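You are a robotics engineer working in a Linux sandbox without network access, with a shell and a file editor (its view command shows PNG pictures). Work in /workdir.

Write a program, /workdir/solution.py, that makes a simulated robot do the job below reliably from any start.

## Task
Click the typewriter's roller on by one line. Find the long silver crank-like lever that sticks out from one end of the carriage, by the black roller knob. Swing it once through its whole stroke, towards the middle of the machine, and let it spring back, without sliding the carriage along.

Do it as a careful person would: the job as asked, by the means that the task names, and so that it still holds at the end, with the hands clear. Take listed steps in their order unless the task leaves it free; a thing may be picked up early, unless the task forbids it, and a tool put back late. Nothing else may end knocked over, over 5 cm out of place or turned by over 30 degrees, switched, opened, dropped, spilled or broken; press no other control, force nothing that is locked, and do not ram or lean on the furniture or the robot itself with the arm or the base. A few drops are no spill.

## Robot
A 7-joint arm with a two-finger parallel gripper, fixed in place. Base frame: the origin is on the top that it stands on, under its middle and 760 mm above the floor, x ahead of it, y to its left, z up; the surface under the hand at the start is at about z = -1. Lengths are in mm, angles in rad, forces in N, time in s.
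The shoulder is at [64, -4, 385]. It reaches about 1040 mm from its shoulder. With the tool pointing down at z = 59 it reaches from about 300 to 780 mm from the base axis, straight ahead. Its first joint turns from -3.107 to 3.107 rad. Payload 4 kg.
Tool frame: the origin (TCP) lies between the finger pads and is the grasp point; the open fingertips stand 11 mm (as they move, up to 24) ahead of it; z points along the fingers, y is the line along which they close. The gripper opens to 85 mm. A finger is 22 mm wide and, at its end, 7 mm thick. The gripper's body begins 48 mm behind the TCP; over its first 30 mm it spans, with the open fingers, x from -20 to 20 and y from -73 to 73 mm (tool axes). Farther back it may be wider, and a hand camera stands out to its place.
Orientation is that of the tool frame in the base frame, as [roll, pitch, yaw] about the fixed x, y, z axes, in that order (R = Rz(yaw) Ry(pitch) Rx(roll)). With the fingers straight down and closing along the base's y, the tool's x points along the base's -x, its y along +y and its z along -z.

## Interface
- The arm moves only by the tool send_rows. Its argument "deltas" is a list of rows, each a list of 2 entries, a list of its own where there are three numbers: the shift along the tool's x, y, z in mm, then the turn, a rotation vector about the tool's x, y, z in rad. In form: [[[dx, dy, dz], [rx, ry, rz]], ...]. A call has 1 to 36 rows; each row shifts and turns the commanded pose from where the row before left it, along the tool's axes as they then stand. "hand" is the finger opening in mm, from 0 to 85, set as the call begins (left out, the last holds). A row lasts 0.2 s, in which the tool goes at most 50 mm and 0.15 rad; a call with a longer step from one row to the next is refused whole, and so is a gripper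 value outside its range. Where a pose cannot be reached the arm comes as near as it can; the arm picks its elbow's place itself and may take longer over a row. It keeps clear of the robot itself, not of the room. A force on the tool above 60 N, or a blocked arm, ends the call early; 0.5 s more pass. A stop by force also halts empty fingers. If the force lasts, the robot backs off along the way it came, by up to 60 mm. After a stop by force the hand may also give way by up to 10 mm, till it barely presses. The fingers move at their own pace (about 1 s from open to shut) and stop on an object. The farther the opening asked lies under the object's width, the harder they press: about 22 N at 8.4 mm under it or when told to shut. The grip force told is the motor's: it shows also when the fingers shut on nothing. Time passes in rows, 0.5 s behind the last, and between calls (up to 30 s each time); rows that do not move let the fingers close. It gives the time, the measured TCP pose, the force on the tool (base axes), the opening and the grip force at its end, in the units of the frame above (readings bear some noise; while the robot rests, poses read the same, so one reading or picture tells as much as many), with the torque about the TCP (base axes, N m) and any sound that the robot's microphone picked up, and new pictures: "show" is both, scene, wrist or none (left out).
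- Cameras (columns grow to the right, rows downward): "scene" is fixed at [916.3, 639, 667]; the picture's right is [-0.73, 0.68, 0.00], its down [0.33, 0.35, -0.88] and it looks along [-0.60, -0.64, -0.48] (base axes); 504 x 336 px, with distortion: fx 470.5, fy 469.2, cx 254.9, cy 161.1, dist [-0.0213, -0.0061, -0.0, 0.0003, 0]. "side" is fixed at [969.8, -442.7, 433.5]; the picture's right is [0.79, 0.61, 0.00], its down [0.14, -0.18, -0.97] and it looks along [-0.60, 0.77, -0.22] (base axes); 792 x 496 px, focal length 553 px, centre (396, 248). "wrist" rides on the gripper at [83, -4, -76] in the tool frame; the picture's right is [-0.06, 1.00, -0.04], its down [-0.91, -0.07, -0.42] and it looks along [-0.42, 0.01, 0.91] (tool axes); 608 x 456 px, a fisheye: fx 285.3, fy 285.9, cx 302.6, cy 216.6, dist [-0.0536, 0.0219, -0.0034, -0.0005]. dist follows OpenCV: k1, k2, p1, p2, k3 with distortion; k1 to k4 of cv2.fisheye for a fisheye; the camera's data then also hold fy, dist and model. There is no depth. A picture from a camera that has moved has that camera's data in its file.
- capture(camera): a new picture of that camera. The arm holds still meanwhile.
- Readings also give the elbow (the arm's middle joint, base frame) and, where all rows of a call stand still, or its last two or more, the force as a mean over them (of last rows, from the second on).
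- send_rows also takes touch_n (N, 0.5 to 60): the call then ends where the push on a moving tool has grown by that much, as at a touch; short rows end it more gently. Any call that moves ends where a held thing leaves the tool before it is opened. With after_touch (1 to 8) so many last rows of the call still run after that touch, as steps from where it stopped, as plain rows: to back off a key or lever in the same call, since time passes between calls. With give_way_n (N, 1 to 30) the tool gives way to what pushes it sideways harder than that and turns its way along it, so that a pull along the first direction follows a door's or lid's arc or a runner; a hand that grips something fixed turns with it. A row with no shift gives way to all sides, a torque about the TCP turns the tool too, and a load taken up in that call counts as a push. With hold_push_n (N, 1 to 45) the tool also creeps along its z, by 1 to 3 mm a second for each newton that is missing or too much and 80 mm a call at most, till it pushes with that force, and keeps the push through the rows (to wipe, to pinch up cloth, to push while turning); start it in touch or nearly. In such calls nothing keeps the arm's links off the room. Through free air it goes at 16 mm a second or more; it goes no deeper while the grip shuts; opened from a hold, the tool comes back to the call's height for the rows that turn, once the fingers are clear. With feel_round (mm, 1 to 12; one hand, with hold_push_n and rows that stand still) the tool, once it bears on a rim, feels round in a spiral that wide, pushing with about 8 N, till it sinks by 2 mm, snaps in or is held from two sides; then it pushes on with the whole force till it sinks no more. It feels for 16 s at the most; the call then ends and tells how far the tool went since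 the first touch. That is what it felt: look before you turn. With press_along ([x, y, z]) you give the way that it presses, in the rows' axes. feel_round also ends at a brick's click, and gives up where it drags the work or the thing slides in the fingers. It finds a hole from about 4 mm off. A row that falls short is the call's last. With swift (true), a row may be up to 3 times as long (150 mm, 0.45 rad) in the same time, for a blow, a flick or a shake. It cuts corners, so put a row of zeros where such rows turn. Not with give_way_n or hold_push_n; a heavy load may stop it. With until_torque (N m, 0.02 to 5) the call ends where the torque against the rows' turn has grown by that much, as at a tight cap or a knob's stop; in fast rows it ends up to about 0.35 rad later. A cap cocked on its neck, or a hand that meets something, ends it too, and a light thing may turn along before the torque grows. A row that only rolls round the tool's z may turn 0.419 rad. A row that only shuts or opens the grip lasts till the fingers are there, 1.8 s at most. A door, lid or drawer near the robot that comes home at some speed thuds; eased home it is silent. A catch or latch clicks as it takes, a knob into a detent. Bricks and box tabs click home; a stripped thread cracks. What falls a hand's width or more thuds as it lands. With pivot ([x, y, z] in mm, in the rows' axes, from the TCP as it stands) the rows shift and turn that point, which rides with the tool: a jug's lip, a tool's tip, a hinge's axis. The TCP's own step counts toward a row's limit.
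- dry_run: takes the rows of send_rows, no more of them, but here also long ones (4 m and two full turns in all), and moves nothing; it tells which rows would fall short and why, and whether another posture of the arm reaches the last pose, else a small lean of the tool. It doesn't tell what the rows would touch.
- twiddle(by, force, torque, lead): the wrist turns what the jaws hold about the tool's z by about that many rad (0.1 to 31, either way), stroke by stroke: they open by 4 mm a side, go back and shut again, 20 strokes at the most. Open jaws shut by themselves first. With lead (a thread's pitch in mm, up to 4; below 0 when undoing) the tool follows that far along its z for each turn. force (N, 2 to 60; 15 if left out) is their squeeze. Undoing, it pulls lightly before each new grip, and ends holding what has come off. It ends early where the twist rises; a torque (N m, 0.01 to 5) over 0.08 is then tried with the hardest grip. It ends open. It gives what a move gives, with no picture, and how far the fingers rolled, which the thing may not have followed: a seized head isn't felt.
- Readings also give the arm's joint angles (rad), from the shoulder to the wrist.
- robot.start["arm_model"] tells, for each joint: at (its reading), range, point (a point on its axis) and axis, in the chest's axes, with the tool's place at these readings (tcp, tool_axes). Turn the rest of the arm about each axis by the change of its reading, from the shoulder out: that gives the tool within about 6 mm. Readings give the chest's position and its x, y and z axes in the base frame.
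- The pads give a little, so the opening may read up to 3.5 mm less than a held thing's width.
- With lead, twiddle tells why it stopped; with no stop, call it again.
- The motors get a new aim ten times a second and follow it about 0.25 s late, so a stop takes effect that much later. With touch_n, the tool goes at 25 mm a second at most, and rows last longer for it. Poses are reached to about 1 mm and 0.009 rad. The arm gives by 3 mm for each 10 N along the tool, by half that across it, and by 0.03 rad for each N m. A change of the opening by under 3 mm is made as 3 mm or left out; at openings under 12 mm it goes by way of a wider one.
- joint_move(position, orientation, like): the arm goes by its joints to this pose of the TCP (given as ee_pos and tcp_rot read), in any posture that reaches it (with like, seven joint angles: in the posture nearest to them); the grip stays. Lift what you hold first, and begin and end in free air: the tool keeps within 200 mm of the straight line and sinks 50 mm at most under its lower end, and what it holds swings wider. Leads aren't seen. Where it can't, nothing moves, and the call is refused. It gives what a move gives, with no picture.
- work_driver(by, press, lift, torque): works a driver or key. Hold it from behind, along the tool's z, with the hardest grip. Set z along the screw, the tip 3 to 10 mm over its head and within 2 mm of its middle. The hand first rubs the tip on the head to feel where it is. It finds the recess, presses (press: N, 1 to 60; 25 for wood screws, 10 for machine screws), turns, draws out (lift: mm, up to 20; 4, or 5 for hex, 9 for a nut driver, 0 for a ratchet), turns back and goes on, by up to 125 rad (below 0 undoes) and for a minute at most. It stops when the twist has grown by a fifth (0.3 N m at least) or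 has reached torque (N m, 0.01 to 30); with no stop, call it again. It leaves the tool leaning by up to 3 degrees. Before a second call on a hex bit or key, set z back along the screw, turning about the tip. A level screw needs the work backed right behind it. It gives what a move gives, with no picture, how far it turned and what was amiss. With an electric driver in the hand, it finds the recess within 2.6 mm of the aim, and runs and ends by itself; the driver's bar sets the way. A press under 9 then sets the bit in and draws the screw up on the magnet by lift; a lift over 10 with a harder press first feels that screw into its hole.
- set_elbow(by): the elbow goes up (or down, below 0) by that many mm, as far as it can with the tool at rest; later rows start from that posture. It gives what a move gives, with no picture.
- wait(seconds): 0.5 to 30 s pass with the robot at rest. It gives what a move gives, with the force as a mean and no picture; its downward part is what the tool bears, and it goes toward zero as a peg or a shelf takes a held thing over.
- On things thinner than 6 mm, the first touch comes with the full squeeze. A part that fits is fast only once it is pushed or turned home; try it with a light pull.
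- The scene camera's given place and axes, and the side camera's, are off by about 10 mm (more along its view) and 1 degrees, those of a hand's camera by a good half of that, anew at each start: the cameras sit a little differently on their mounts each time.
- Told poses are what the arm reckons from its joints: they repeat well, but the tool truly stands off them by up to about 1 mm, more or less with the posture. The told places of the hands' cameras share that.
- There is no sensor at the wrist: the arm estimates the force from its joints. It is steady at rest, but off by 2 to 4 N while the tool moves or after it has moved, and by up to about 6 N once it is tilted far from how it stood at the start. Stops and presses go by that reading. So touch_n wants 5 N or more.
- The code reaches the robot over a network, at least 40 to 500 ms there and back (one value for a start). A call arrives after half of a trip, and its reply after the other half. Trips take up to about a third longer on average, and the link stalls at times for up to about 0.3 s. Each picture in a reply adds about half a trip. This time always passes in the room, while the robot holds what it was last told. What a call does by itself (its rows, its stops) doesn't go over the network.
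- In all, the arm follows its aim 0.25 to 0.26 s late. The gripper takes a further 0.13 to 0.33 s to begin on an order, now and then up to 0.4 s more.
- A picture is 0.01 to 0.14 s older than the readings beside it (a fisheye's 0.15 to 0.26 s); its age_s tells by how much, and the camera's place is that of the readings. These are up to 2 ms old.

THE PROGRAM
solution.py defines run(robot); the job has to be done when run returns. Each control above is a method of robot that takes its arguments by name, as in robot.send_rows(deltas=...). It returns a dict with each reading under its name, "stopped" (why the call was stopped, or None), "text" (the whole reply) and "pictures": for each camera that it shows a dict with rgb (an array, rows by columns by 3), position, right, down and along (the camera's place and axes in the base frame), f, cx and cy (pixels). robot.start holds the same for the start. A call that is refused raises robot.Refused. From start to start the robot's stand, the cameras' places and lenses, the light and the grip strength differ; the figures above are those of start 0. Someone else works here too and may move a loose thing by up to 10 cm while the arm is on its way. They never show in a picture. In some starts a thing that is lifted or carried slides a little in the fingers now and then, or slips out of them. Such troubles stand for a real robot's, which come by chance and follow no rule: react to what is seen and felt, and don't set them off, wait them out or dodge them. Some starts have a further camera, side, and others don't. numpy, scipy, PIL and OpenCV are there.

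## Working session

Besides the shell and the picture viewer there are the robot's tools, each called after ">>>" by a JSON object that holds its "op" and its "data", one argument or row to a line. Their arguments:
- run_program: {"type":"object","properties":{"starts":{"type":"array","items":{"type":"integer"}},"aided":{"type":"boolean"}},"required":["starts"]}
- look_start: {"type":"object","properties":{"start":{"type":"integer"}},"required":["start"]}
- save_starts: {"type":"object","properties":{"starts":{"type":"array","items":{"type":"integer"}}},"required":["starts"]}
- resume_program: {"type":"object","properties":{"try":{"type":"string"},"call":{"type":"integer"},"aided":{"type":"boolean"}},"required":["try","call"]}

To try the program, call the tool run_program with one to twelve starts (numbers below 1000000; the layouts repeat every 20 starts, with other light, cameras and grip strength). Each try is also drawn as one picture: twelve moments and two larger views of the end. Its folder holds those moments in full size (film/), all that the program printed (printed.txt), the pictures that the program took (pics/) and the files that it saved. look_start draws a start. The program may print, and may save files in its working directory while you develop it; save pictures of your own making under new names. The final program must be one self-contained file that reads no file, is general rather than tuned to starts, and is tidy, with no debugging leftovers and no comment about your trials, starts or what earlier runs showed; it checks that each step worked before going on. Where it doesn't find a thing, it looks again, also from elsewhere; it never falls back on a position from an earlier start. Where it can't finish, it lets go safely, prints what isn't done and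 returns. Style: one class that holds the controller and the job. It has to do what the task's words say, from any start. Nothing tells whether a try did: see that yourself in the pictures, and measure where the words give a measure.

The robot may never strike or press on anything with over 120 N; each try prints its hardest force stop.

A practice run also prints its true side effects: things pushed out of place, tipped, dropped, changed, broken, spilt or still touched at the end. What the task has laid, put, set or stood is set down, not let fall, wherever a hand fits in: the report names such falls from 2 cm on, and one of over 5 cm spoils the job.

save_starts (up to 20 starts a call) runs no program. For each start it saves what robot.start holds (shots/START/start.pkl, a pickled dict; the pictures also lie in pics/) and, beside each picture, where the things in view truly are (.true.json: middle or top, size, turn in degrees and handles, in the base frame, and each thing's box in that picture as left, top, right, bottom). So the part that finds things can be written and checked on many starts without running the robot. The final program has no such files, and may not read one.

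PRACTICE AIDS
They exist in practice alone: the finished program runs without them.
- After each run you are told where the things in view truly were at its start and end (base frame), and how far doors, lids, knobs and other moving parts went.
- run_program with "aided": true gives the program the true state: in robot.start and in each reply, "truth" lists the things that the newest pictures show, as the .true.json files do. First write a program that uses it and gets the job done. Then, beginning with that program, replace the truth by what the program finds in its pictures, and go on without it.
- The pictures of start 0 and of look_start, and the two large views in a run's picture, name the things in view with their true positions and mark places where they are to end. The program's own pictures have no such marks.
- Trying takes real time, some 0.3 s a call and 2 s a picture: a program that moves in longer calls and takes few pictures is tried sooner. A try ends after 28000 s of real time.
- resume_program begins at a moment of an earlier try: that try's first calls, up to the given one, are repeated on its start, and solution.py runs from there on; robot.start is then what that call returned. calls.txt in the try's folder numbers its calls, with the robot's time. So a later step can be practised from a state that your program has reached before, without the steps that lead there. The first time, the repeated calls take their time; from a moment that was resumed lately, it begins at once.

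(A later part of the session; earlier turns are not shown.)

>>> {"op": "run_program", "data": {
  "starts": [2000,3101,4202,5303,6404,7505,8606,9707,10808,11909]
}}

```text
start 2000: the program ran to its end; ended at 66 s after 37 calls; force stops 0; side effects: none; picture: runs/022_start2000/film.png
truly, at the start (base frame, mm): carriage return lever middle [667.0, 69.0, 142.0], turned to -0.0 degrees (shut 0.0, open 30.0); carriage middle [592.0, -95.0, 103.0], slid to -59.0 (shut -102.0, open 101.0); ribbon cover lid middle [507.0, -95.0, 175.0], turned to 88.2 degrees (shut 0.0, open 89.0); backspace key middle [508.0, 52.0, 63.0], slid to -0.0 (shut 0.0, open 13.0); thin ribbon spool middle [562.0, -19.0, 112.0], turned to -0.0 degrees (shut 0.0, open 360.0); two key middle [493.0, 36.0, 63.0], slid to -0.0 (shut 0.0, open 13.0); letter q key middle [488.0, 54.0, 54.0], slid to -0.0 (shut 0.0, open 13.0); three key middle [480.0, 23.0, 63.0], slid to -0.0 (shut 0.0, open 13.0); shift lock key middle [488.0, 73.0, 47.0], slid to -0.0 (shut 0.0, open 13.0); letter w key middle [475.0, 41.0, 54.0], slid to -0.0 (shut 0.0, open 13.0); wide shift key middle [470.0, 83.0, 40.0], slid to -0.0 (shut 0.0, open 13.0); letter a key middle [473.0, 60.0, 46.0], slid to -0.0 (shut 0.0, open 13.0); four key middle [468.0, 9.0, 63.0], slid to -0.0 (shut 0.0, open 13.0); letter e key middle [462.0, 27.0, 54.0], slid to -0.0 (shut 0.0, open 13.0); letter s key middle [460.0, 47.0, 46.0], slid to -0.0 (shut 0.0, open 13.0); letter z key middle [458.0, 64.0, 39.0], slid to -0.0 (shut 0.0, open 13.0)
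truly, at the end (base frame, mm): carriage return lever middle [667.0, 70.0, 142.0], turned to -0.0 degrees (shut 0.0, open 30.0); carriage middle [593.0, -94.0, 103.0], slid to -59.0 (shut -102.0, open 101.0); line start margin stop middle [693.0, -13.0, 144.0], slid to 0.0 (shut 0.0, open 51.0); carriage release lever middle [690.0, 1.0, 131.0], turned to -0.0 degrees (shut 0.0, open 16.0); paper guide middle [665.0, -29.0, 129.0], slid to 12.0 (shut 0.0, open 30.0); thin ribbon spool middle [562.0, -18.0, 112.0], turned to 0.0 degrees (shut 0.0, open 360.0); touch control lever middle [533.0, 19.0, 95.0], slid to 9.0 (shut 0.0, open 40.0); paper bail middle [570.0, -78.0, 131.0], turned to -0.0 degrees (shut 0.0, open 70.0); platen knob middle [575.0, -77.0, 110.0], turned to 15.0 degrees (shut 0.0, open 360.0); ribbon cover lid middle [508.0, -95.0, 175.0], turned to 88.4 degrees (shut 0.0, open 89.0); thin spool ribbon middle [549.0, -65.0, 106.0], turned to -0.0 degrees (shut 0.0, open 10.0); letter a type bar middle [536.0, -30.0, 86.0], turned to 0.2 degrees (shut 0.0, open 131.0); two type bar middle [533.0, -31.0, 84.0], turned to 0.2 degrees (shut 0.0, open 130.0); letter z type bar middle [530.0, -31.0, 82.0], turned to 0.2 degrees (shut 0.0, open 129.0); backspace key middle [509.0, 52.0, 63.0], slid to -0.0 (shut 0.0, open 13.0); letter w type bar middle [528.0, -32.0, 81.0], turned to 0.2 degrees (shut 0.0, open 129.0)
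truly, parts that move: carriage return lever turns from 0 (shut) to 30 (open) degrees: -0 at the start, -0 to 30 on the way, -0 at the end; carriage slides from -102 (shut) to 101 (open) mm: -59 at the start, -59 to -59 on the way, -59 at the end; ribbon cover lid turns from 0 (shut) to 89 (open) degrees: 88.2 at the start, 88.2 to 88.4 on the way, 88.4 at the end; backspace key slides from 0 (shut) to 13 (open) mm: -0 at the start, -0 to -0 on the way, -0 at the end; thin ribbon spool turns from 0 (shut) to 360 (open) degrees: -0 at the start, -0 to -0 on the way, 0 at the end; two key slides from 0 (shut) to 13 (open) mm: -0 at the start, -0 to -0 on the way, -0 at the end; letter q key slides from 0 (shut) to 13 (open) mm: -0 at the start, -0 to -0 on the way, -0 at the end; three key slides from 0 (shut) to 13 (open) mm: -0 at the start, -0 to -0 on the way, -0 at the end
Done: the lever met its stop and is back at rest, and no slide of the carriage is seen.

start 3101: the program ran to its end; ended at 71 s after 42 calls; force stops 0; side effects: none; picture: runs/022_start3101/film.png
truly, at the start (base frame, mm): carriage return lever middle [454.0, 458.0, 135.0], turned to -0.0 degrees (shut 0.0, open 30.0); carriage middle [506.0, 286.0, 95.0], slid to -59.0 (shut -102.0, open 101.0); ribbon cover lid middle [442.0, 230.0, 168.0], turned to 88.2 degrees (shut 0.0, open 89.0); thin ribbon spool middle [433.0, 323.0, 104.0], turned to -0.0 degrees (shut 0.0, open 360.0); backspace key middle [346.0, 341.0, 56.0], slid to -0.0 (shut 0.0, open 13.0); two key middle [345.0, 319.0, 55.0], slid to -0.0 (shut 0.0, open 13.0); three key middle [344.0, 300.0, 55.0], slid to -0.0 (shut 0.0, open 13.0); letter q key middle [329.0, 329.0, 46.0], slid to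 -0.0 (shut 0.0, open 13.0); letter w key middle [328.0, 310.0, 46.0], slid to -0.0 (shut 0.0, open 13.0); shift lock key middle [317.0, 343.0, 39.0], slid to -0.0 (shut 0.0, open 13.0); four key middle [344.0, 282.0, 55.0], slid to -0.0 (shut 0.0, open 13.0); letter a key middle [314.0, 323.0, 39.0], slid to -0.0 (shut 0.0, open 13.0); letter e key middle [328.0, 292.0, 46.0], slid to -0.0 (shut 0.0, open 13.0); wide shift key middle [297.0, 339.0, 33.0], slid to -0.0 (shut 0.0, open 13.0); letter s key middle [313.0, 305.0, 39.0], slid to -0.0 (shut 0.0, open 13.0); five key middle [343.0, 263.0, 55.0], slid to -0.0 (shut 0.0, open 13.0)
truly, at the end (base frame, mm): carriage return lever middle [449.0, 462.0, 135.0], turned to -0.0 degrees (shut 0.0, open 30.0); carriage middle [505.0, 290.0, 95.0], slid to -59.0 (shut -102.0, open 101.0); line start margin stop middle [525.0, 417.0, 136.0], slid to 0.0 (shut 0.0, open 51.0); carriage release lever middle [513.0, 426.0, 124.0], turned to -0.0 degrees (shut 0.0, open 16.0); paper guide middle [514.0, 387.0, 121.0], slid to 12.0 (shut 0.0, open 30.0); thin ribbon spool middle [431.0, 325.0, 104.0], turned to 0.0 degrees (shut 0.0, open 360.0); touch control lever middle [384.0, 333.0, 87.0], slid to 9.0 (shut 0.0, open 40.0); paper bail middle [477.0, 286.0, 124.0], turned to -0.0 degrees (shut 0.0, open 70.0); platen knob middle [479.0, 291.0, 102.0], turned to 15.0 degrees (shut 0.0, open 360.0); ribbon cover lid middle [442.0, 233.0, 168.0], turned to 88.5 degrees (shut 0.0, open 89.0); thin spool ribbon middle [453.0, 282.0, 99.0], turned to -0.0 degrees (shut 0.0, open 10.0); letter q type bar middle [421.0, 301.0, 81.0], turned to 0.2 degrees (shut 0.0, open 131.0); letter a type bar middle [419.0, 299.0, 79.0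], turned to 0.2 degrees (shut 0.0, open 131.0); two type bar middle [418.0, 297.0, 77.0], turned to 0.2 degrees (shut 0.0, open 130.0); letter z type bar middle [416.0, 295.0, 75.0], turned to 0.2 degrees (shut 0.0, open 129.0); letter w type bar middle [414.0, 292.0, 73.0], turned to 0.2 degrees (shut 0.0, open 129.0)
truly, parts that move: carriage return lever turns from 0 (shut) to 30 (open) degrees: -0 at the start, -0 to 30 on the way, -0 at the end; carriage slides from -102 (shut) to 101 (open) mm: -59 at the start, -59 to -59 on the way, -59 at the end; ribbon cover lid turns from 0 (shut) to 89 (open) degrees: 88.2 at the start, 88.2 to 88.5 on the way, 88.5 at the end; thin ribbon spool turns from 0 (shut) to 360 (open) degrees: -0 at the start, -0 to -0 on the way, 0 at the end; backspace key slides from 0 (shut) to 13 (open) mm: -0 at the start, -0 to -0 on the way, -0 at the end; two key slides from 0 (shut) to 13 (open) mm: -0 at the start, -0 to -0 on the way, -0 at the end; three key slides from 0 (shut) to 13 (open) mm: -0 at the start, -0 to -0 on the way, -0 at the end; letter q key slides from 0 (shut) to 13 (open) mm: -0 at the start, -0 to -0 on the way, -0 at the end
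Done: the lever met its stop and is back at rest, and no slide of the carriage is seen.

start 4202: the program ran to its end; ended at 71 s after 37 calls; force stops 0; side effects: none; picture: runs/022_start4202/film.png
truly, at the start (base frame, mm): carriage return lever middle [646.0, 91.0, 141.0], turned to -0.0 degrees (shut 0.0, open 30.0); carriage middle [587.0, -80.0, 101.0], slid to -59.0 (shut -102.0, open 101.0); ribbon cover lid middle [503.0, -88.0, 174.0], turned to 88.2 degrees (shut 0.0, open 89.0); line end margin stop middle [523.0, -195.0, 141.0], slid to 0.0 (shut 0.0, open 51.0); paper bail middle [563.0, -66.0, 129.0], turned to -0.0 degrees (shut 0.0, open 70.0); paper release lever middle [509.0, -190.0, 129.0], turned to 0.0 degrees (shut 0.0, open 26.0); full ribbon spool middle [437.0, -153.0, 110.0], turned to 0.0 degrees (shut 0.0, open 360.0); full spool ribbon middle [482.0, -133.0, 105.0], turned to -0.0 degrees (shut 0.0, open 10.0); ribbon carrier middle [513.0, -96.0, 101.0], slid to -0.0 (shut 0.0, open 12.0); thin spool ribbon middle [541.0, -55.0, 104.0], turned to -0.0 degrees (shut 0.0, open 10.0); platen knob middle [567.0, -64.0, 108.0], turned to 0.0 degrees (shut 0.0, open 360.0); thin ribbon spool middle [550.0, -7.0, 110.0], turned to -0.0 degrees (shut 0.0, open 360.0); half type bar middle [446.0, -125.0, 84.0], turned to 0.1 degrees (shut 0.0, open 131.0); slash type bar middle [446.0, -123.0, 82.0], turned to 0.1 degrees (shut 0.0, open 131.0); hyphen type bar middle [446.0, -120.0, 81.0], turned to 0.1 degrees (shut 0.0, open 130.0); type basket middle [491.0, -78.0, 78.0], slid to 0.0 (shut 0.0, open 6.0)
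truly, at the end (base frame, mm): carriage return lever middle [646.0, 92.0, 141.0], turned to -0.0 degrees (shut 0.0, open 30.0); carriage middle [589.0, -79.0, 101.0], slid to -59.0 (shut -102.0, open 101.0); line start margin stop middle [680.0, 12.0, 142.0], slid to 0.0 (shut 0.0, open 51.0); carriage release lever middle [676.0, 26.0, 129.0], turned to -0.0 degrees (shut 0.0, open 16.0); paper guide middle [654.0, -6.0, 127.0], slid to 12.0 (shut 0.0, open 30.0); thin ribbon spool middle [551.0, -6.0, 110.0], turned to 0.0 degrees (shut 0.0, open 360.0); touch control lever middle [518.0, 28.0, 93.0], slid to 9.0 (shut 0.0, open 40.0); paper bail middle [564.0, -65.0, 129.0], turned to -0.0 degrees (shut 0.0, open 70.0); platen knob middle [569.0, -63.0, 108.0], turned to 15.0 degrees (shut 0.0, open 360.0); ribbon cover lid middle [505.0, -87.0, 174.0], turned to 88.4 degrees (shut 0.0, open 89.0); letter q type bar middle [528.0, -20.0, 86.0], turned to 0.2 degrees (shut 0.0, open 131.0); thin spool ribbon middle [542.0, -54.0, 105.0], turned to -0.0 degrees (shut 0.0, open 10.0); backspace key middle [490.0, 59.0, 61.0], slid to -0.0 (shut 0.0, open 13.0); three type bar middle [512.0, -25.0, 76.0], turned to 0.1 degrees (shut 0.0, open 127.0); letter x type bar middle [509.0, -27.0, 74.0], turned to 0.1 degrees (shut 0.0, open 126.0); two key middle [477.0, 42.0, 61.0], slid to -0.0 (shut 0.0, open 13.0)
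truly, parts that move: carriage return lever turns from 0 (shut) to 30 (open) degrees: -0 at the start, -0 to 30 on the way, -0 at the end; carriage slides from -102 (shut) to 101 (open) mm: -59 at the start, -59 to -59 on the way, -59 at the end; ribbon cover lid turns from 0 (shut) to 89 (open) degrees: 88.2 at the start, 88.2 to 88.4 on the way, 88.4 at the end; line end margin stop slides from 0 (shut) to 51 (open) mm: 0 at the start, 0 to 0 on the way, 0 at the end; paper bail turns from 0 (shut) to 70 (open) degrees: -0 at the start, -0 to -0 on the way, -0 at the end; paper release lever turns from 0 (shut) to 26 (open) degrees: 0 at the start, 0 to 0 on the way, 0 at the end; full ribbon spool turns from 0 (shut) to 360 (open) degrees: 0 at the start, 0 to 0 on the way, 0 at the end; full spool ribbon turns from 0 (shut) to 10 (open) degrees: -0 at the start, -0 to -0 on the way, -0 at the end
Done: the lever met its stop and is back at rest, and no slide of the carriage is seen.

start 5303: the program ran to its end; ended at 78 s after 37 calls; force stops 0; side effects: none; picture: runs/022_start5303/film.png
truly, at the start (base frame, mm): carriage return lever middle [686.0, 12.0, 136.0], turned to -0.0 degrees (shut 0.0, open 30.0); carriage middle [601.0, -147.0, 96.0], slid to -59.0 (shut -102.0, open 101.0); ribbon cover lid middle [516.0, -142.0, 169.0], turned to 88.2 degrees (shut 0.0, open 89.0); paper bail middle [579.0, -130.0, 125.0], turned to -0.0 degrees (shut 0.0, open 70.0); thin ribbon spool middle [575.0, -69.0, 105.0], turned to -0.0 degrees (shut 0.0, open 360.0); thin spool ribbon middle [559.0, -115.0, 100.0], turned to -0.0 degrees (shut 0.0, open 10.0); platen knob middle [584.0, -128.0, 103.0], turned to 0.0 degrees (shut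 0.0, open 360.0); ribbon carrier middle [525.0, -151.0, 96.0], slid to -0.0 (shut 0.0, open 12.0); full spool ribbon middle [488.0, -183.0, 100.0], turned to -0.0 degrees (shut 0.0, open 10.0); four key middle [483.0, -35.0, 56.0], slid to -0.0 (shut 0.0, open 13.0); type basket middle [506.0, -130.0, 74.0], slid to 0.0 (shut 0.0, open 6.0); full ribbon spool middle [441.0, -195.0, 105.0], turned to 0.0 degrees (shut 0.0, open 360.0); three key middle [497.0, -22.0, 56.0], slid to -0.0 (shut 0.0, open 13.0); five key middle [470.0, -48.0, 56.0], slid to -0.0 (shut 0.0, open 13.0); two key middle [510.0, -10.0, 56.0], slid to -0.0 (shut 0.0, open 13.0); five type bar middle [507.0, -92.0, 62.0], turned to 0.1 degrees (shut 0.0, open 121.0)
truly, at the end (base frame, mm): carriage return lever middle [687.0, 14.0, 136.0], turned to -0.0 degrees (shut 0.0, open 30.0); carriage middle [602.0, -146.0, 96.0], slid to -59.0 (shut -102.0, open 101.0); line start margin stop middle [708.0, -71.0, 137.0], slid to 0.0 (shut 0.0, open 51.0); carriage release lever middle [705.0, -57.0, 125.0], turned to -0.0 degrees (shut 0.0, open 16.0); paper guide middle [678.0, -85.0, 123.0], slid to 12.0 (shut 0.0, open 30.0); thin ribbon spool middle [576.0, -68.0, 105.0], turned to -0.0 degrees (shut 0.0, open 360.0); touch control lever middle [549.0, -29.0, 89.0], slid to 9.0 (shut 0.0, open 40.0); paper bail middle [581.0, -129.0, 125.0], turned to -0.0 degrees (shut 0.0, open 70.0); platen knob middle [585.0, -127.0, 104.0], turned to 15.0 degrees (shut 0.0, open 360.0); thin spool ribbon middle [561.0, -114.0, 100.0], turned to -0.0 degrees (shut 0.0, open 10.0); ribbon cover lid middle [518.0, -141.0, 169.0], turned to 88.4 degrees (shut 0.0, open 89.0); backspace key middle [527.0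, 5.0, 57.0], slid to -0.0 (shut 0.0, open 13.0); two key middle [511.0, -9.0, 56.0], slid to -0.0 (shut 0.0, open 13.0); letter q key middle [507.0, 9.0, 48.0], slid to -0.0 (shut 0.0, open 13.0); three key middle [498.0, -22.0, 56.0], slid to -0.0 (shut 0.0, open 13.0); shift lock key middle [508.0, 28.0, 40.0], slid to -0.0 (shut 0.0, open 13.0)
truly, parts that move: carriage return lever turns from 0 (shut) to 30 (open) degrees: -0 at the start, -0 to 30 on the way, -0 at the end; carriage slides from -102 (shut) to 101 (open) mm: -59 at the start, -59 to -59 on the way, -59 at the end; ribbon cover lid turns from 0 (shut) to 89 (open) degrees: 88.2 at the start, 88.2 to 88.4 on the way, 88.4 at the end; paper bail turns from 0 (shut) to 70 (open) degrees: -0 at the start, -0 to -0 on the way, -0 at the end; thin ribbon spool turns from 0 (shut) to 360 (open) degrees: -0 at the start, -0 to -0 on the way, -0 at the end; thin spool ribbon turns from 0 (shut) to 10 (open) degrees: -0 at the start, -0 to -0 on the way, -0 at the end; platen knob turns from 0 (shut) to 360 (open) degrees: 0 at the start, 0 to 15 on the way, 15 at the end; ribbon carrier slides from 0 (shut) to 12 (open) mm: -0 at the start, -0 to -0 on the way, -0 at the end
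Done: the lever met its stop and is back at rest, and no slide of the carriage is seen.

start 6404: the program ran to its end; ended at 68 s after 36 calls; force stops 0; side effects: none; picture: runs/022_start6404/film.png
truly, at the start (base frame, mm): carriage return lever middle [633.0, 51.0, 136.0], turned to -0.0 degrees (shut 0.0, open 30.0); carriage middle [556.0, -112.0, 97.0], slid to -59.0 (shut -102.0, open 101.0); paperback middle [565.0, 244.0, 93.0], turned 81.0 degrees; ribbon cover lid middle [471.0, -111.0, 169.0], turned to 88.2 degrees (shut 0.0, open 89.0); touch control lever middle [498.0, 2.0, 89.0], slid to 9.0 (shut 0.0, open 40.0); thin ribbon spool middle [527.0, -35.0, 106.0], turned to -0.0 degrees (shut 0.0, open 360.0)
truly, at the end (base frame, mm): carriage return lever middle [633.0, 53.0, 136.0], turned to -0.0 degrees (shut 0.0, open 30.0); carriage middle [557.0, -111.0, 97.0], slid to -59.0 (shut -102.0, open 101.0); line start margin stop middle [658.0, -31.0, 138.0], slid to 0.0 (shut 0.0, open 51.0); carriage release lever middle [655.0, -17.0, 125.0], turned to -0.0 degrees (shut 0.0, open 16.0); paper guide middle [630.0, -46.0, 123.0], slid to 12.0 (shut 0.0, open 30.0); thin ribbon spool middle [527.0, -34.0, 106.0], turned to -0.0 degrees (shut 0.0, open 360.0); touch control lever middle [498.0, 3.0, 89.0], slid to 9.0 (shut 0.0, open 40.0); paper bail middle [534.0, -94.0, 125.0], turned to -0.0 degrees (shut 0.0, open 70.0); platen knob middle [539.0, -93.0, 104.0], turned to 15.0 degrees (shut 0.0, open 360.0); ribbon cover lid middle [472.0, -110.0, 169.0], turned to 88.4 degrees (shut 0.0, open 89.0); thin spool ribbon middle [514.0, -81.0, 100.0], turned to -0.0 degrees (shut 0.0, open 10.0); paperback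 middle [565.0, 244.0, 93.0], turned 81.0 degrees; two type bar middle [498.0, -46.0, 78.0], turned to 0.2 degrees (shut 0.0, open 130.0); letter z type bar middle [495.0, -47.0, 76.0], turned to 0.2 degrees (shut 0.0, open 129.0); backspace key middle [475.0, 37.0, 57.0], slid to -0.0 (shut 0.0, open 13.0); letter w type bar middle [492.0, -47.0, 75.0], turned to 0.2 degrees (shut 0.0, open 129.0)
truly, parts that move: carriage return lever turns from 0 (shut) to 30 (open) degrees: -0 at the start, -0 to 30 on the way, -0 at the end; carriage slides from -102 (shut) to 101 (open) mm: -59 at the start, -59 to -59 on the way, -59 at the end; ribbon cover lid turns from 0 (shut) to 89 (open) degrees: 88.2 at the start, 88.2 to 88.4 on the way, 88.4 at the end; touch control lever slides from 0 (shut) to 40 (open) mm: 9 at the start, 9 to 9 on the way, 9 at the end; thin ribbon spool turns from 0 (shut) to 360 (open) degrees: -0 at the start, -0 to -0 on the way, -0 at the end; paper bail turns from 0 (shut) to 70 (open) degrees: -0 at the start, -0 to -0 on the way, -0 at the end; thin spool ribbon turns from 0 (shut) to 10 (open) degrees: -0 at the start, -0 to -0 on the way, -0 at the end; platen knob turns from 0 (shut) to 360 (open) degrees: 0 at the start, 0 to 15 on the way, 15 at the end
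Done: the lever met its stop and is back at rest, and no slide of the carriage is seen.

start 7505: the program ran to its end; ended at 77 s after 37 calls; force stops 0; side effects: none; picture: runs/022_start7505/film.png
truly, at the start (base frame, mm): carriage return lever middle [-54.0, -569.0, 140.0], turned to -0.0 degrees (shut 0.0, open 30.0); carriage middle [-217.0, -490.0, 101.0], slid to -59.0 (shut -102.0, open 101.0)
truly, at the end (base frame, mm): carriage return lever middle [-51.0, -569.0, 140.0], turned to -0.0 degrees (shut 0.0, open 30.0); carriage middle [-215.0, -492.0, 101.0], slid to -59.0 (shut -102.0, open 101.0); line start margin stop middle [-135.0, -594.0, 142.0], slid to 0.0 (shut 0.0, open 51.0); carriage release lever middle [-121.0, -591.0, 129.0], turned to -0.0 degrees (shut 0.0, open 16.0); paper guide middle [-150.0, -565.0, 127.0], slid to 12.0 (shut 0.0, open 30.0); thin ribbon spool middle [-138.0, -463.0, 110.0], turned to -0.0 degrees (shut 0.0, open 360.0); touch control lever middle [-101.0, -434.0, 93.0], slid to 9.0 (shut 0.0, open 40.0); paper bail middle [-198.0, -470.0, 129.0], turned to -0.0 degrees (shut 0.0, open 70.0); platen knob middle [-197.0, -474.0, 108.0], turned to 15.1 degrees (shut 0.0, open 360.0); ribbon cover lid middle [-214.0, -408.0, 174.0], turned to 88.5 degrees (shut 0.0, open 89.0); thin spool ribbon middle [-185.0, -449.0, 104.0], turned to -0.0 degrees (shut 0.0, open 10.0); backspace key middle [-67.0, -410.0, 61.0], slid to -0.0 (shut 0.0, open 13.0); two key middle [-82.0, -395.0, 61.0], slid to -0.0 (shut 0.0, open 13.0); letter q key middle [-64.0, -390.0, 52.0], slid to -0.0 (shut 0.0, open 13.0); three key middle [-96.0, -382.0, 61.0], slid to -0.0 (shut 0.0, open 13.0); shift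 lock key middle [-45.0, -390.0, 45.0], slid to -0.0 (shut 0.0, open 13.0)
truly, parts that move: carriage return lever turns from 0 (shut) to 30 (open) degrees: -0 at the start, -0 to 30 on the way, -0 at the end; carriage slides from -102 (shut) to 101 (open) mm: -59 at the start, -59 to -59 on the way, -59 at the end; ribbon cover lid turns from 0 (shut) to 89 (open) degrees: 88.2 at the start, 88.2 to 88.5 on the way, 88.5 at the end; paper bail turns from 0 (shut) to 70 (open) degrees: -0 at the start, -0 to -0 on the way, -0 at the end; thin ribbon spool turns from 0 (shut) to 360 (open) degrees: -0 at the start, -0 to -0 on the way, -0 at the end; thin spool ribbon turns from 0 (shut) to 10 (open) degrees: -0 at the start, -0 to -0 on the way, -0 at the end; platen knob turns from 0 (shut) to 360 (open) degrees: 0 at the start, 0 to 15.1 on the way, 15.1 at the end; ribbon carrier slides from 0 (shut) to 12 (open) mm: -0 at the start, -0 to -0 on the way, -0 at the end
Done: the lever met its stop and is back at rest, and no slide of the carriage is seen.

start 8606: the program ran to its end; ended at 64 s after 39 calls; force stops 0; side effects: none; picture: runs/022_start8606/film.png
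truly, at the start (base frame, mm): carriage return lever middle [654.0, 23.0, 137.0], turned to -0.0 degrees (shut 0.0, open 30.0); carriage middle [580.0, -141.0, 97.0], slid to -59.0 (shut -102.0, open 101.0); ribbon cover lid middle [496.0, -141.0, 170.0], turned to 88.2 degrees (shut 0.0, open 89.0); line end margin stop middle [506.0, -249.0, 138.0], slid to 0.0 (shut 0.0, open 51.0); paper release lever middle [493.0, -243.0, 126.0], turned to 0.0 degrees (shut 0.0, open 26.0); full ribbon spool middle [424.0, -200.0, 107.0], turned to 0.0 degrees (shut 0.0, open 360.0); full spool ribbon middle [470.0, -184.0, 101.0], turned to -0.0 degrees (shut 0.0, open 10.0); paper bail middle [557.0, -125.0, 126.0], turned to -0.0 degrees (shut 0.0, open 70.0); ribbon carrier middle [505.0, -150.0, 97.0], slid to -0.0 (shut 0.0, open 12.0); zero type bar middle [439.0, -155.0, 71.0], turned to 0.1 degrees (shut 0.0, open 127.0); letter l type bar middle [439.0, -152.0, 69.0], turned to 0.1 degrees (shut 0.0, open 126.0); thin spool ribbon middle [537.0, -112.0, 101.0], turned to -0.0 degrees (shut 0.0, open 10.0); letter o type bar middle [440.0, -149.0, 68.0], turned to 0.1 degrees (shut 0.0, open 125.0); comma type bar middle [441.0, -145.0, 67.0], turned to 0.1 degrees (shut 0.0, open 125.0); platen knob middle [562.0, -123.0, 105.0], turned to 0.0 degrees (shut 0.0, open 360.0); nine type bar middle [443.0, -142.0, 66.0], turned to 0.1 degrees (shut 0.0, open 124.0)
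truly, at the end (base frame, mm): carriage return lever middle [655.0, 27.0, 137.0], turned to -0.0 degrees (shut 0.0, open 30.0); carriage middle [583.0, -138.0, 97.0], slid to -59.0 (shut -102.0, open 101.0); line start margin stop middle [682.0, -56.0, 139.0], slid to 0.0 (shut 0.0, open 51.0); carriage release lever middle [678.0, -42.0, 126.0], turned to -0.0 degrees (shut 0.0, open 16.0); paper guide middle [654.0, -72.0, 124.0], slid to 12.0 (shut 0.0, open 30.0); thin ribbon spool middle [551.0, -63.0, 106.0], turned to -0.0 degrees (shut 0.0, open 360.0); touch control lever middle [521.0, -26.0, 90.0], slid to 9.0 (shut 0.0, open 40.0); paper bail middle [559.0, -123.0, 126.0], turned to -0.0 degrees (shut 0.0, open 70.0); platen knob middle [564.0, -121.0, 105.0], turned to 15.1 degrees (shut 0.0, open 360.0); ribbon cover lid middle [498.0, -140.0, 170.0], turned to 88.4 degrees (shut 0.0, open 89.0); thin spool ribbon middle [539.0, -110.0, 101.0], turned to -0.0 degrees (shut 0.0, open 10.0); backspace key middle [496.0, 7.0, 58.0], slid to -0.0 (shut 0.0, open 13.0); two key middle [481.0, -9.0, 58.0], slid to -0.0 (shut 0.0, open 13.0); letter q key middle [476.0, 9.0, 49.0], slid to -0.0 (shut 0.0, open 13.0); three key middle [469.0, -22.0, 58.0], slid to -0.0 (shut 0.0, open 13.0); shift lock key middle [476.0, 28.0, 41.0], slid to -0.0 (shut 0.0, open 13.0)
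truly, parts that move: carriage return lever turns from 0 (shut) to 30 (open) degrees: -0 at the start, -0 to 30 on the way, -0 at the end; carriage slides from -102 (shut) to 101 (open) mm: -59 at the start, -59 to -59 on the way, -59 at the end; ribbon cover lid turns from 0 (shut) to 89 (open) degrees: 88.2 at the start, 88.2 to 88.4 on the way, 88.4 at the end; line end margin stop slides from 0 (shut) to 51 (open) mm: 0 at the start, 0 to 0 on the way, 0 at the end; paper release lever turns from 0 (shut) to 26 (open) degrees: 0 at the start, 0 to 0 on the way, 0 at the end; full ribbon spool turns from 0 (shut) to 360 (open) degrees: 0 at the start, 0 to 0 on the way, 0 at the end; full spool ribbon turns from 0 (shut) to 10 (open) degrees: -0 at the start, -0 to -0 on the way, -0 at the end; paper bail turns from 0 (shut) to 70 (open) degrees: -0 at the start, -0 to -0 on the way, -0 at the end
Done: the lever met its stop and is back at rest, and no slide of the carriage is seen.

start 9707: the program ran to its end; ended at 68 s after 37 calls; force stops 0; side effects: none; picture: runs/022_start9707/film.png
truly, at the start (base frame, mm): carriage return lever middle [-48.0, -588.0, 134.0], turned to -0.0 degrees (shut 0.0, open 30.0); carriage middle [-210.0, -508.0, 94.0], slid to -59.0 (shut -102.0, open 101.0); ribbon cover lid middle [-208.0, -423.0, 167.0], turned to 88.2 degrees (shut 0.0, open 89.0); paper bail middle [-194.0, -486.0, 123.0], turned to -0.0 degrees (shut 0.0, open 70.0); thin ribbon spool middle [-133.0, -480.0, 103.0], turned to -0.0 degrees (shut 0.0, open 360.0); thin spool ribbon middle [-180.0, -465.0, 98.0], turned to -0.0 degrees (shut 0.0, open 10.0); platen knob middle [-192.0, -490.0, 102.0], turned to 0.0 degrees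 (shut 0.0, open 360.0); paper guide middle [-147.0, -582.0, 121.0], slid to 12.0 (shut 0.0, open 30.0); line start margin stop middle [-133.0, -611.0, 135.0], slid to 0.0 (shut 0.0, open 51.0); ribbon carrier middle [-217.0, -432.0, 94.0], slid to -0.0 (shut 0.0, open 12.0); carriage release lever middle [-118.0, -608.0, 123.0], turned to -0.0 degrees (shut 0.0, open 16.0); line end margin stop middle [-316.0, -430.0, 135.0], slid to 0.0 (shut 0.0, open 51.0); full spool ribbon middle [-250.0, -397.0, 98.0], turned to -0.0 degrees (shut 0.0, open 10.0); paper release lever middle [-309.0, -417.0, 123.0], turned to 0.0 degrees (shut 0.0, open 26.0); type basket middle [-196.0, -412.0, 72.0], slid to 0.0 (shut 0.0, open 6.0); full ribbon spool middle [-263.0, -350.0, 103.0], turned to 0.0 degrees (shut 0.0, open 360.0)
truly, at the end (base frame, mm): carriage return lever middle [-46.0, -588.0, 134.0], turned to -0.0 degrees (shut 0.0, open 30.0); carriage middle [-209.0, -509.0, 94.0], slid to -59.0 (shut -102.0, open 101.0); line start margin stop middle [-130.0, -612.0, 136.0], slid to 0.0 (shut 0.0, open 51.0); carriage release lever middle [-116.0, -609.0, 123.0], turned to -0.0 degrees (shut 0.0, open 16.0); paper guide middle [-145.0, -583.0, 121.0], slid to 12.0 (shut 0.0, open 30.0); thin ribbon spool middle [-132.0, -481.0, 103.0], turned to -0.0 degrees (shut 0.0, open 360.0); touch control lever middle [-94.0, -452.0, 87.0], slid to 9.0 (shut 0.0, open 40.0); paper bail middle [-192.0, -487.0, 123.0], turned to -0.0 degrees (shut 0.0, open 70.0); platen knob middle [-191.0, -492.0, 102.0], turned to 15.0 degrees (shut 0.0, open 360.0); ribbon cover lid middle [-207.0, -425.0, 167.0], turned to 88.4 degrees (shut 0.0, open 89.0); thin spool ribbon middle [-179.0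, -467.0, 98.0], turned to -0.0 degrees (shut 0.0, open 10.0); backspace key middle [-60.0, -429.0, 55.0], slid to -0.0 (shut 0.0, open 13.0); two key middle [-75.0, -413.0, 55.0], slid to -0.0 (shut 0.0, open 13.0); letter q key middle [-57.0, -408.0, 46.0], slid to -0.0 (shut 0.0, open 13.0); three key middle [-89.0, -400.0, 55.0], slid to -0.0 (shut 0.0, open 13.0); shift lock key middle [-39.0, -409.0, 38.0], slid to -0.0 (shut 0.0, open 13.0)
truly, parts that move: carriage return lever turns from 0 (shut) to 30 (open) degrees: -0 at the start, -0 to 30 on the way, -0 at the end; carriage slides from -102 (shut) to 101 (open) mm: -59 at the start, -59 to -59 on the way, -59 at the end; ribbon cover lid turns from 0 (shut) to 89 (open) degrees: 88.2 at the start, 88.2 to 88.4 on the way, 88.4 at the end; paper bail turns from 0 (shut) to 70 (open) degrees: -0 at the start, -0 to -0 on the way, -0 at the end; thin ribbon spool turns from 0 (shut) to 360 (open) degrees: -0 at the start, -0 to -0 on the way, -0 at the end; thin spool ribbon turns from 0 (shut) to 10 (open) degrees: -0 at the start, -0 to -0 on the way, -0 at the end; platen knob turns from 0 (shut) to 360 (open) degrees: 0 at the start, 0 to 15 on the way, 15 at the end; paper guide slides from 0 (shut) to 30 (open) mm: 12 at the start, 12 to 12 on the way, 12 at the end
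Done: the lever met its stop and is back at rest, and no slide of the carriage is seen.

start 10808: the program ran to its end; ended at 66 s after 38 calls; force stops 0; side effects: none; picture: runs/022_start10808/film.png
truly, at the start (base frame, mm): carriage return lever middle [610.0, 104.0, 135.0], turned to -0.0 degrees (shut 0.0, open 30.0); carriage middle [557.0, -69.0, 95.0], slid to -59.0 (shut -102.0, open 101.0); ribbon cover lid middle [473.0, -79.0, 168.0], turned to 88.2 degrees (shut 0.0, open 89.0); paper bail middle [532.0, -55.0, 123.0], turned to -0.0 degrees (shut 0.0, open 70.0); line end margin stop middle [496.0, -185.0, 135.0], slid to 0.0 (shut 0.0, open 51.0); thin ribbon spool middle [517.0, 3.0, 104.0], turned to -0.0 degrees (shut 0.0, open 360.0); thin spool ribbon middle [510.0, -45.0, 99.0], turned to -0.0 degrees (shut 0.0, open 10.0); platen knob middle [537.0, -53.0, 102.0], turned to 0.0 degrees (shut 0.0, open 360.0); ribbon carrier middle [483.0, -87.0, 95.0], slid to -0.0 (shut 0.0, open 12.0); paper release lever middle [482.0, -180.0, 123.0], turned to 0.0 degrees (shut 0.0, open 26.0); full spool ribbon middle [453.0, -125.0, 99.0], turned to -0.0 degrees (shut 0.0, open 10.0); full ribbon spool middle [409.0, -146.0, 104.0], turned to 0.0 degrees (shut 0.0, open 360.0); touch control lever middle [483.0, 36.0, 87.0], slid to 9.0 (shut 0.0, open 40.0); letter q type bar middle [495.0, -11.0, 80.0], turned to 0.1 degrees (shut 0.0, open 131.0); paper guide middle [620.0, 5.0, 121.0], slid to 12.0 (shut 0.0, open 30.0); letter a type bar middle [492.0, -12.0, 78.0], turned to 0.1 degrees (shut 0.0, open 131.0)
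truly, at the end (base frame, mm): carriage return lever middle [610.0, 105.0, 135.0], turned to -0.0 degrees (shut 0.0, open 30.0); carriage middle [557.0, -67.0, 95.0], slid to -59.0 (shut -102.0, open 101.0); line spacing lever middle [621.0, 49.0, 122.0], turned to 0.0 degrees (shut 0.0, open 28.0); line start margin stop middle [647.0, 26.0, 136.0], slid to 0.0 (shut 0.0, open 51.0); carriage release lever middle [641.0, 40.0, 123.0], turned to -0.0 degrees (shut 0.0, open 16.0); paper guide middle [620.0, 7.0, 121.0], slid to 12.0 (shut 0.0, open 30.0); thin ribbon spool middle [517.0, 4.0, 104.0], turned to -0.0 degrees (shut 0.0, open 360.0); touch control lever middle [483.0, 37.0, 87.0], slid to 9.0 (shut 0.0, open 40.0); paper bail middle [533.0, -54.0, 124.0], turned to -0.0 degrees (shut 0.0, open 70.0); platen knob middle [537.0, -52.0, 102.0], turned to 15.0 degrees (shut 0.0, open 360.0); letter q type bar middle [495.0, -11.0, 80.0], turned to 0.2 degrees (shut 0.0, open 131.0); thin spool ribbon middle [510.0, -44.0, 99.0], turned to -0.0 degrees (shut 0.0, open 10.0); ribbon cover lid middle [474.0, -79.0, 168.0], turned to 88.4 degrees (shut 0.0, open 89.0); letter a type bar middle [493.0, -11.0, 78.0], turned to 0.2 degrees (shut 0.0, open 131.0); two type bar middle [490.0, -12.0, 76.0], turned to 0.2 degrees (shut 0.0, open 130.0); letter z type bar middle [487.0, -13.0, 75.0], turned to 0.2 degrees (shut 0.0, open 129.0)
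truly, parts that move: carriage return lever turns from 0 (shut) to 30 (open) degrees: -0 at the start, -0 to 30 on the way, -0 at the end; carriage slides from -102 (shut) to 101 (open) mm: -59 at the start, -59 to -59 on the way, -59 at the end; ribbon cover lid turns from 0 (shut) to 89 (open) degrees: 88.2 at the start, 88.2 to 88.4 on the way, 88.4 at the end; paper bail turns from 0 (shut) to 70 (open) degrees: -0 at the start, -0 to -0 on the way, -0 at the end; line end margin stop slides from 0 (shut) to 51 (open) mm: 0 at the start, 0 to 0 on the way, 0 at the end; thin ribbon spool turns from 0 (shut) to 360 (open) degrees: -0 at the start, -0 to -0 on the way, -0 at the end; thin spool ribbon turns from 0 (shut) to 10 (open) degrees: -0 at the start, -0 to -0 on the way, -0 at the end; platen knob turns from 0 (shut) to 360 (open) degrees: 0 at the start, 0 to 15 on the way, 15 at the end
Done: the lever met its stop and is back at rest, and no slide of the carriage is seen.

start 11909: the program ran to its end; ended at 69 s after 37 calls; force stops 0; side effects: none; picture: runs/022_start11909/film.png
truly, at the start (base frame, mm): carriage return lever middle [443.0, 482.0, 143.0], turned to -0.0 degrees (shut 0.0, open 30.0); carriage middle [504.0, 312.0, 103.0], slid to -59.0 (shut -102.0, open 101.0); paperback middle [246.0, 574.0, 99.0], turned 175.0 degrees
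truly, at the end (base frame, mm): carriage return lever middle [442.0, 485.0, 143.0], turned to -0.0 degrees (shut 0.0, open 30.0); carriage middle [505.0, 315.0, 103.0], slid to -59.0 (shut -102.0, open 101.0); line start margin stop middle [519.0, 444.0, 144.0], slid to 0.0 (shut 0.0, open 51.0); carriage release lever middle [507.0, 451.0, 131.0], turned to -0.0 degrees (shut 0.0, open 16.0); paper guide middle [510.0, 413.0, 129.0], slid to 12.0 (shut 0.0, open 30.0); thin ribbon spool middle [429.0, 348.0, 112.0], turned to 0.0 degrees (shut 0.0, open 360.0); touch control lever middle [382.0, 354.0, 95.0], slid to 9.0 (shut 0.0, open 40.0); paper bail middle [477.0, 311.0, 132.0], turned to -0.0 degrees (shut 0.0, open 70.0); platen knob middle [479.0, 315.0, 110.0], turned to 15.0 degrees (shut 0.0, open 360.0); thin spool ribbon middle [453.0, 306.0, 107.0], turned to -0.0 degrees (shut 0.0, open 10.0); ribbon cover lid middle [445.0, 256.0, 176.0], turned to 88.4 degrees (shut 0.0, open 89.0); backspace key middle [342.0, 361.0, 64.0], slid to -0.0 (shut 0.0, open 13.0); paperback middle [246.0, 574.0, 99.0], turned 175.0 degrees; two key middle [342.0, 339.0, 63.0], slid to -0.0 (shut 0.0, open 13.0); letter q key middle [325.0, 348.0, 54.0], slid to -0.0 (shut 0.0, open 13.0); three key middle [342.0, 320.0, 63.0], slid to -0.0 (shut 0.0, open 13.0)
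truly, parts that move: carriage return lever turns from 0 (shut) to 30 (open) degrees: -0 at the start, -0 to 30 on the way, -0 at the end; carriage slides from -102 (shut) to 101 (open) mm: -59 at the start, -59 to -59 on the way, -59 at the end; ribbon cover lid turns from 0 (shut) to 89 (open) degrees: 88.2 at the start, 88.2 to 88.4 on the way, 88.4 at the end; paper bail turns from 0 (shut) to 70 (open) degrees: -0 at the start, -0 to -0 on the way, -0 at the end; thin ribbon spool turns from 0 (shut) to 360 (open) degrees: -0 at the start, -0 to -0 on the way, 0 at the end; thin spool ribbon turns from 0 (shut) to 10 (open) degrees: -0 at the start, -0 to -0 on the way, -0 at the end; platen knob turns from 0 (shut) to 360 (open) degrees: 0 at the start, 0 to 15 on the way, 15 at the end; ribbon carrier slides from 0 (shut) to 12 (open) mm: -0 at the start, -0 to -0 on the way, -0 at the end
Done: the lever met its stop and is back at rest, and no slide of the carriage is seen.
```

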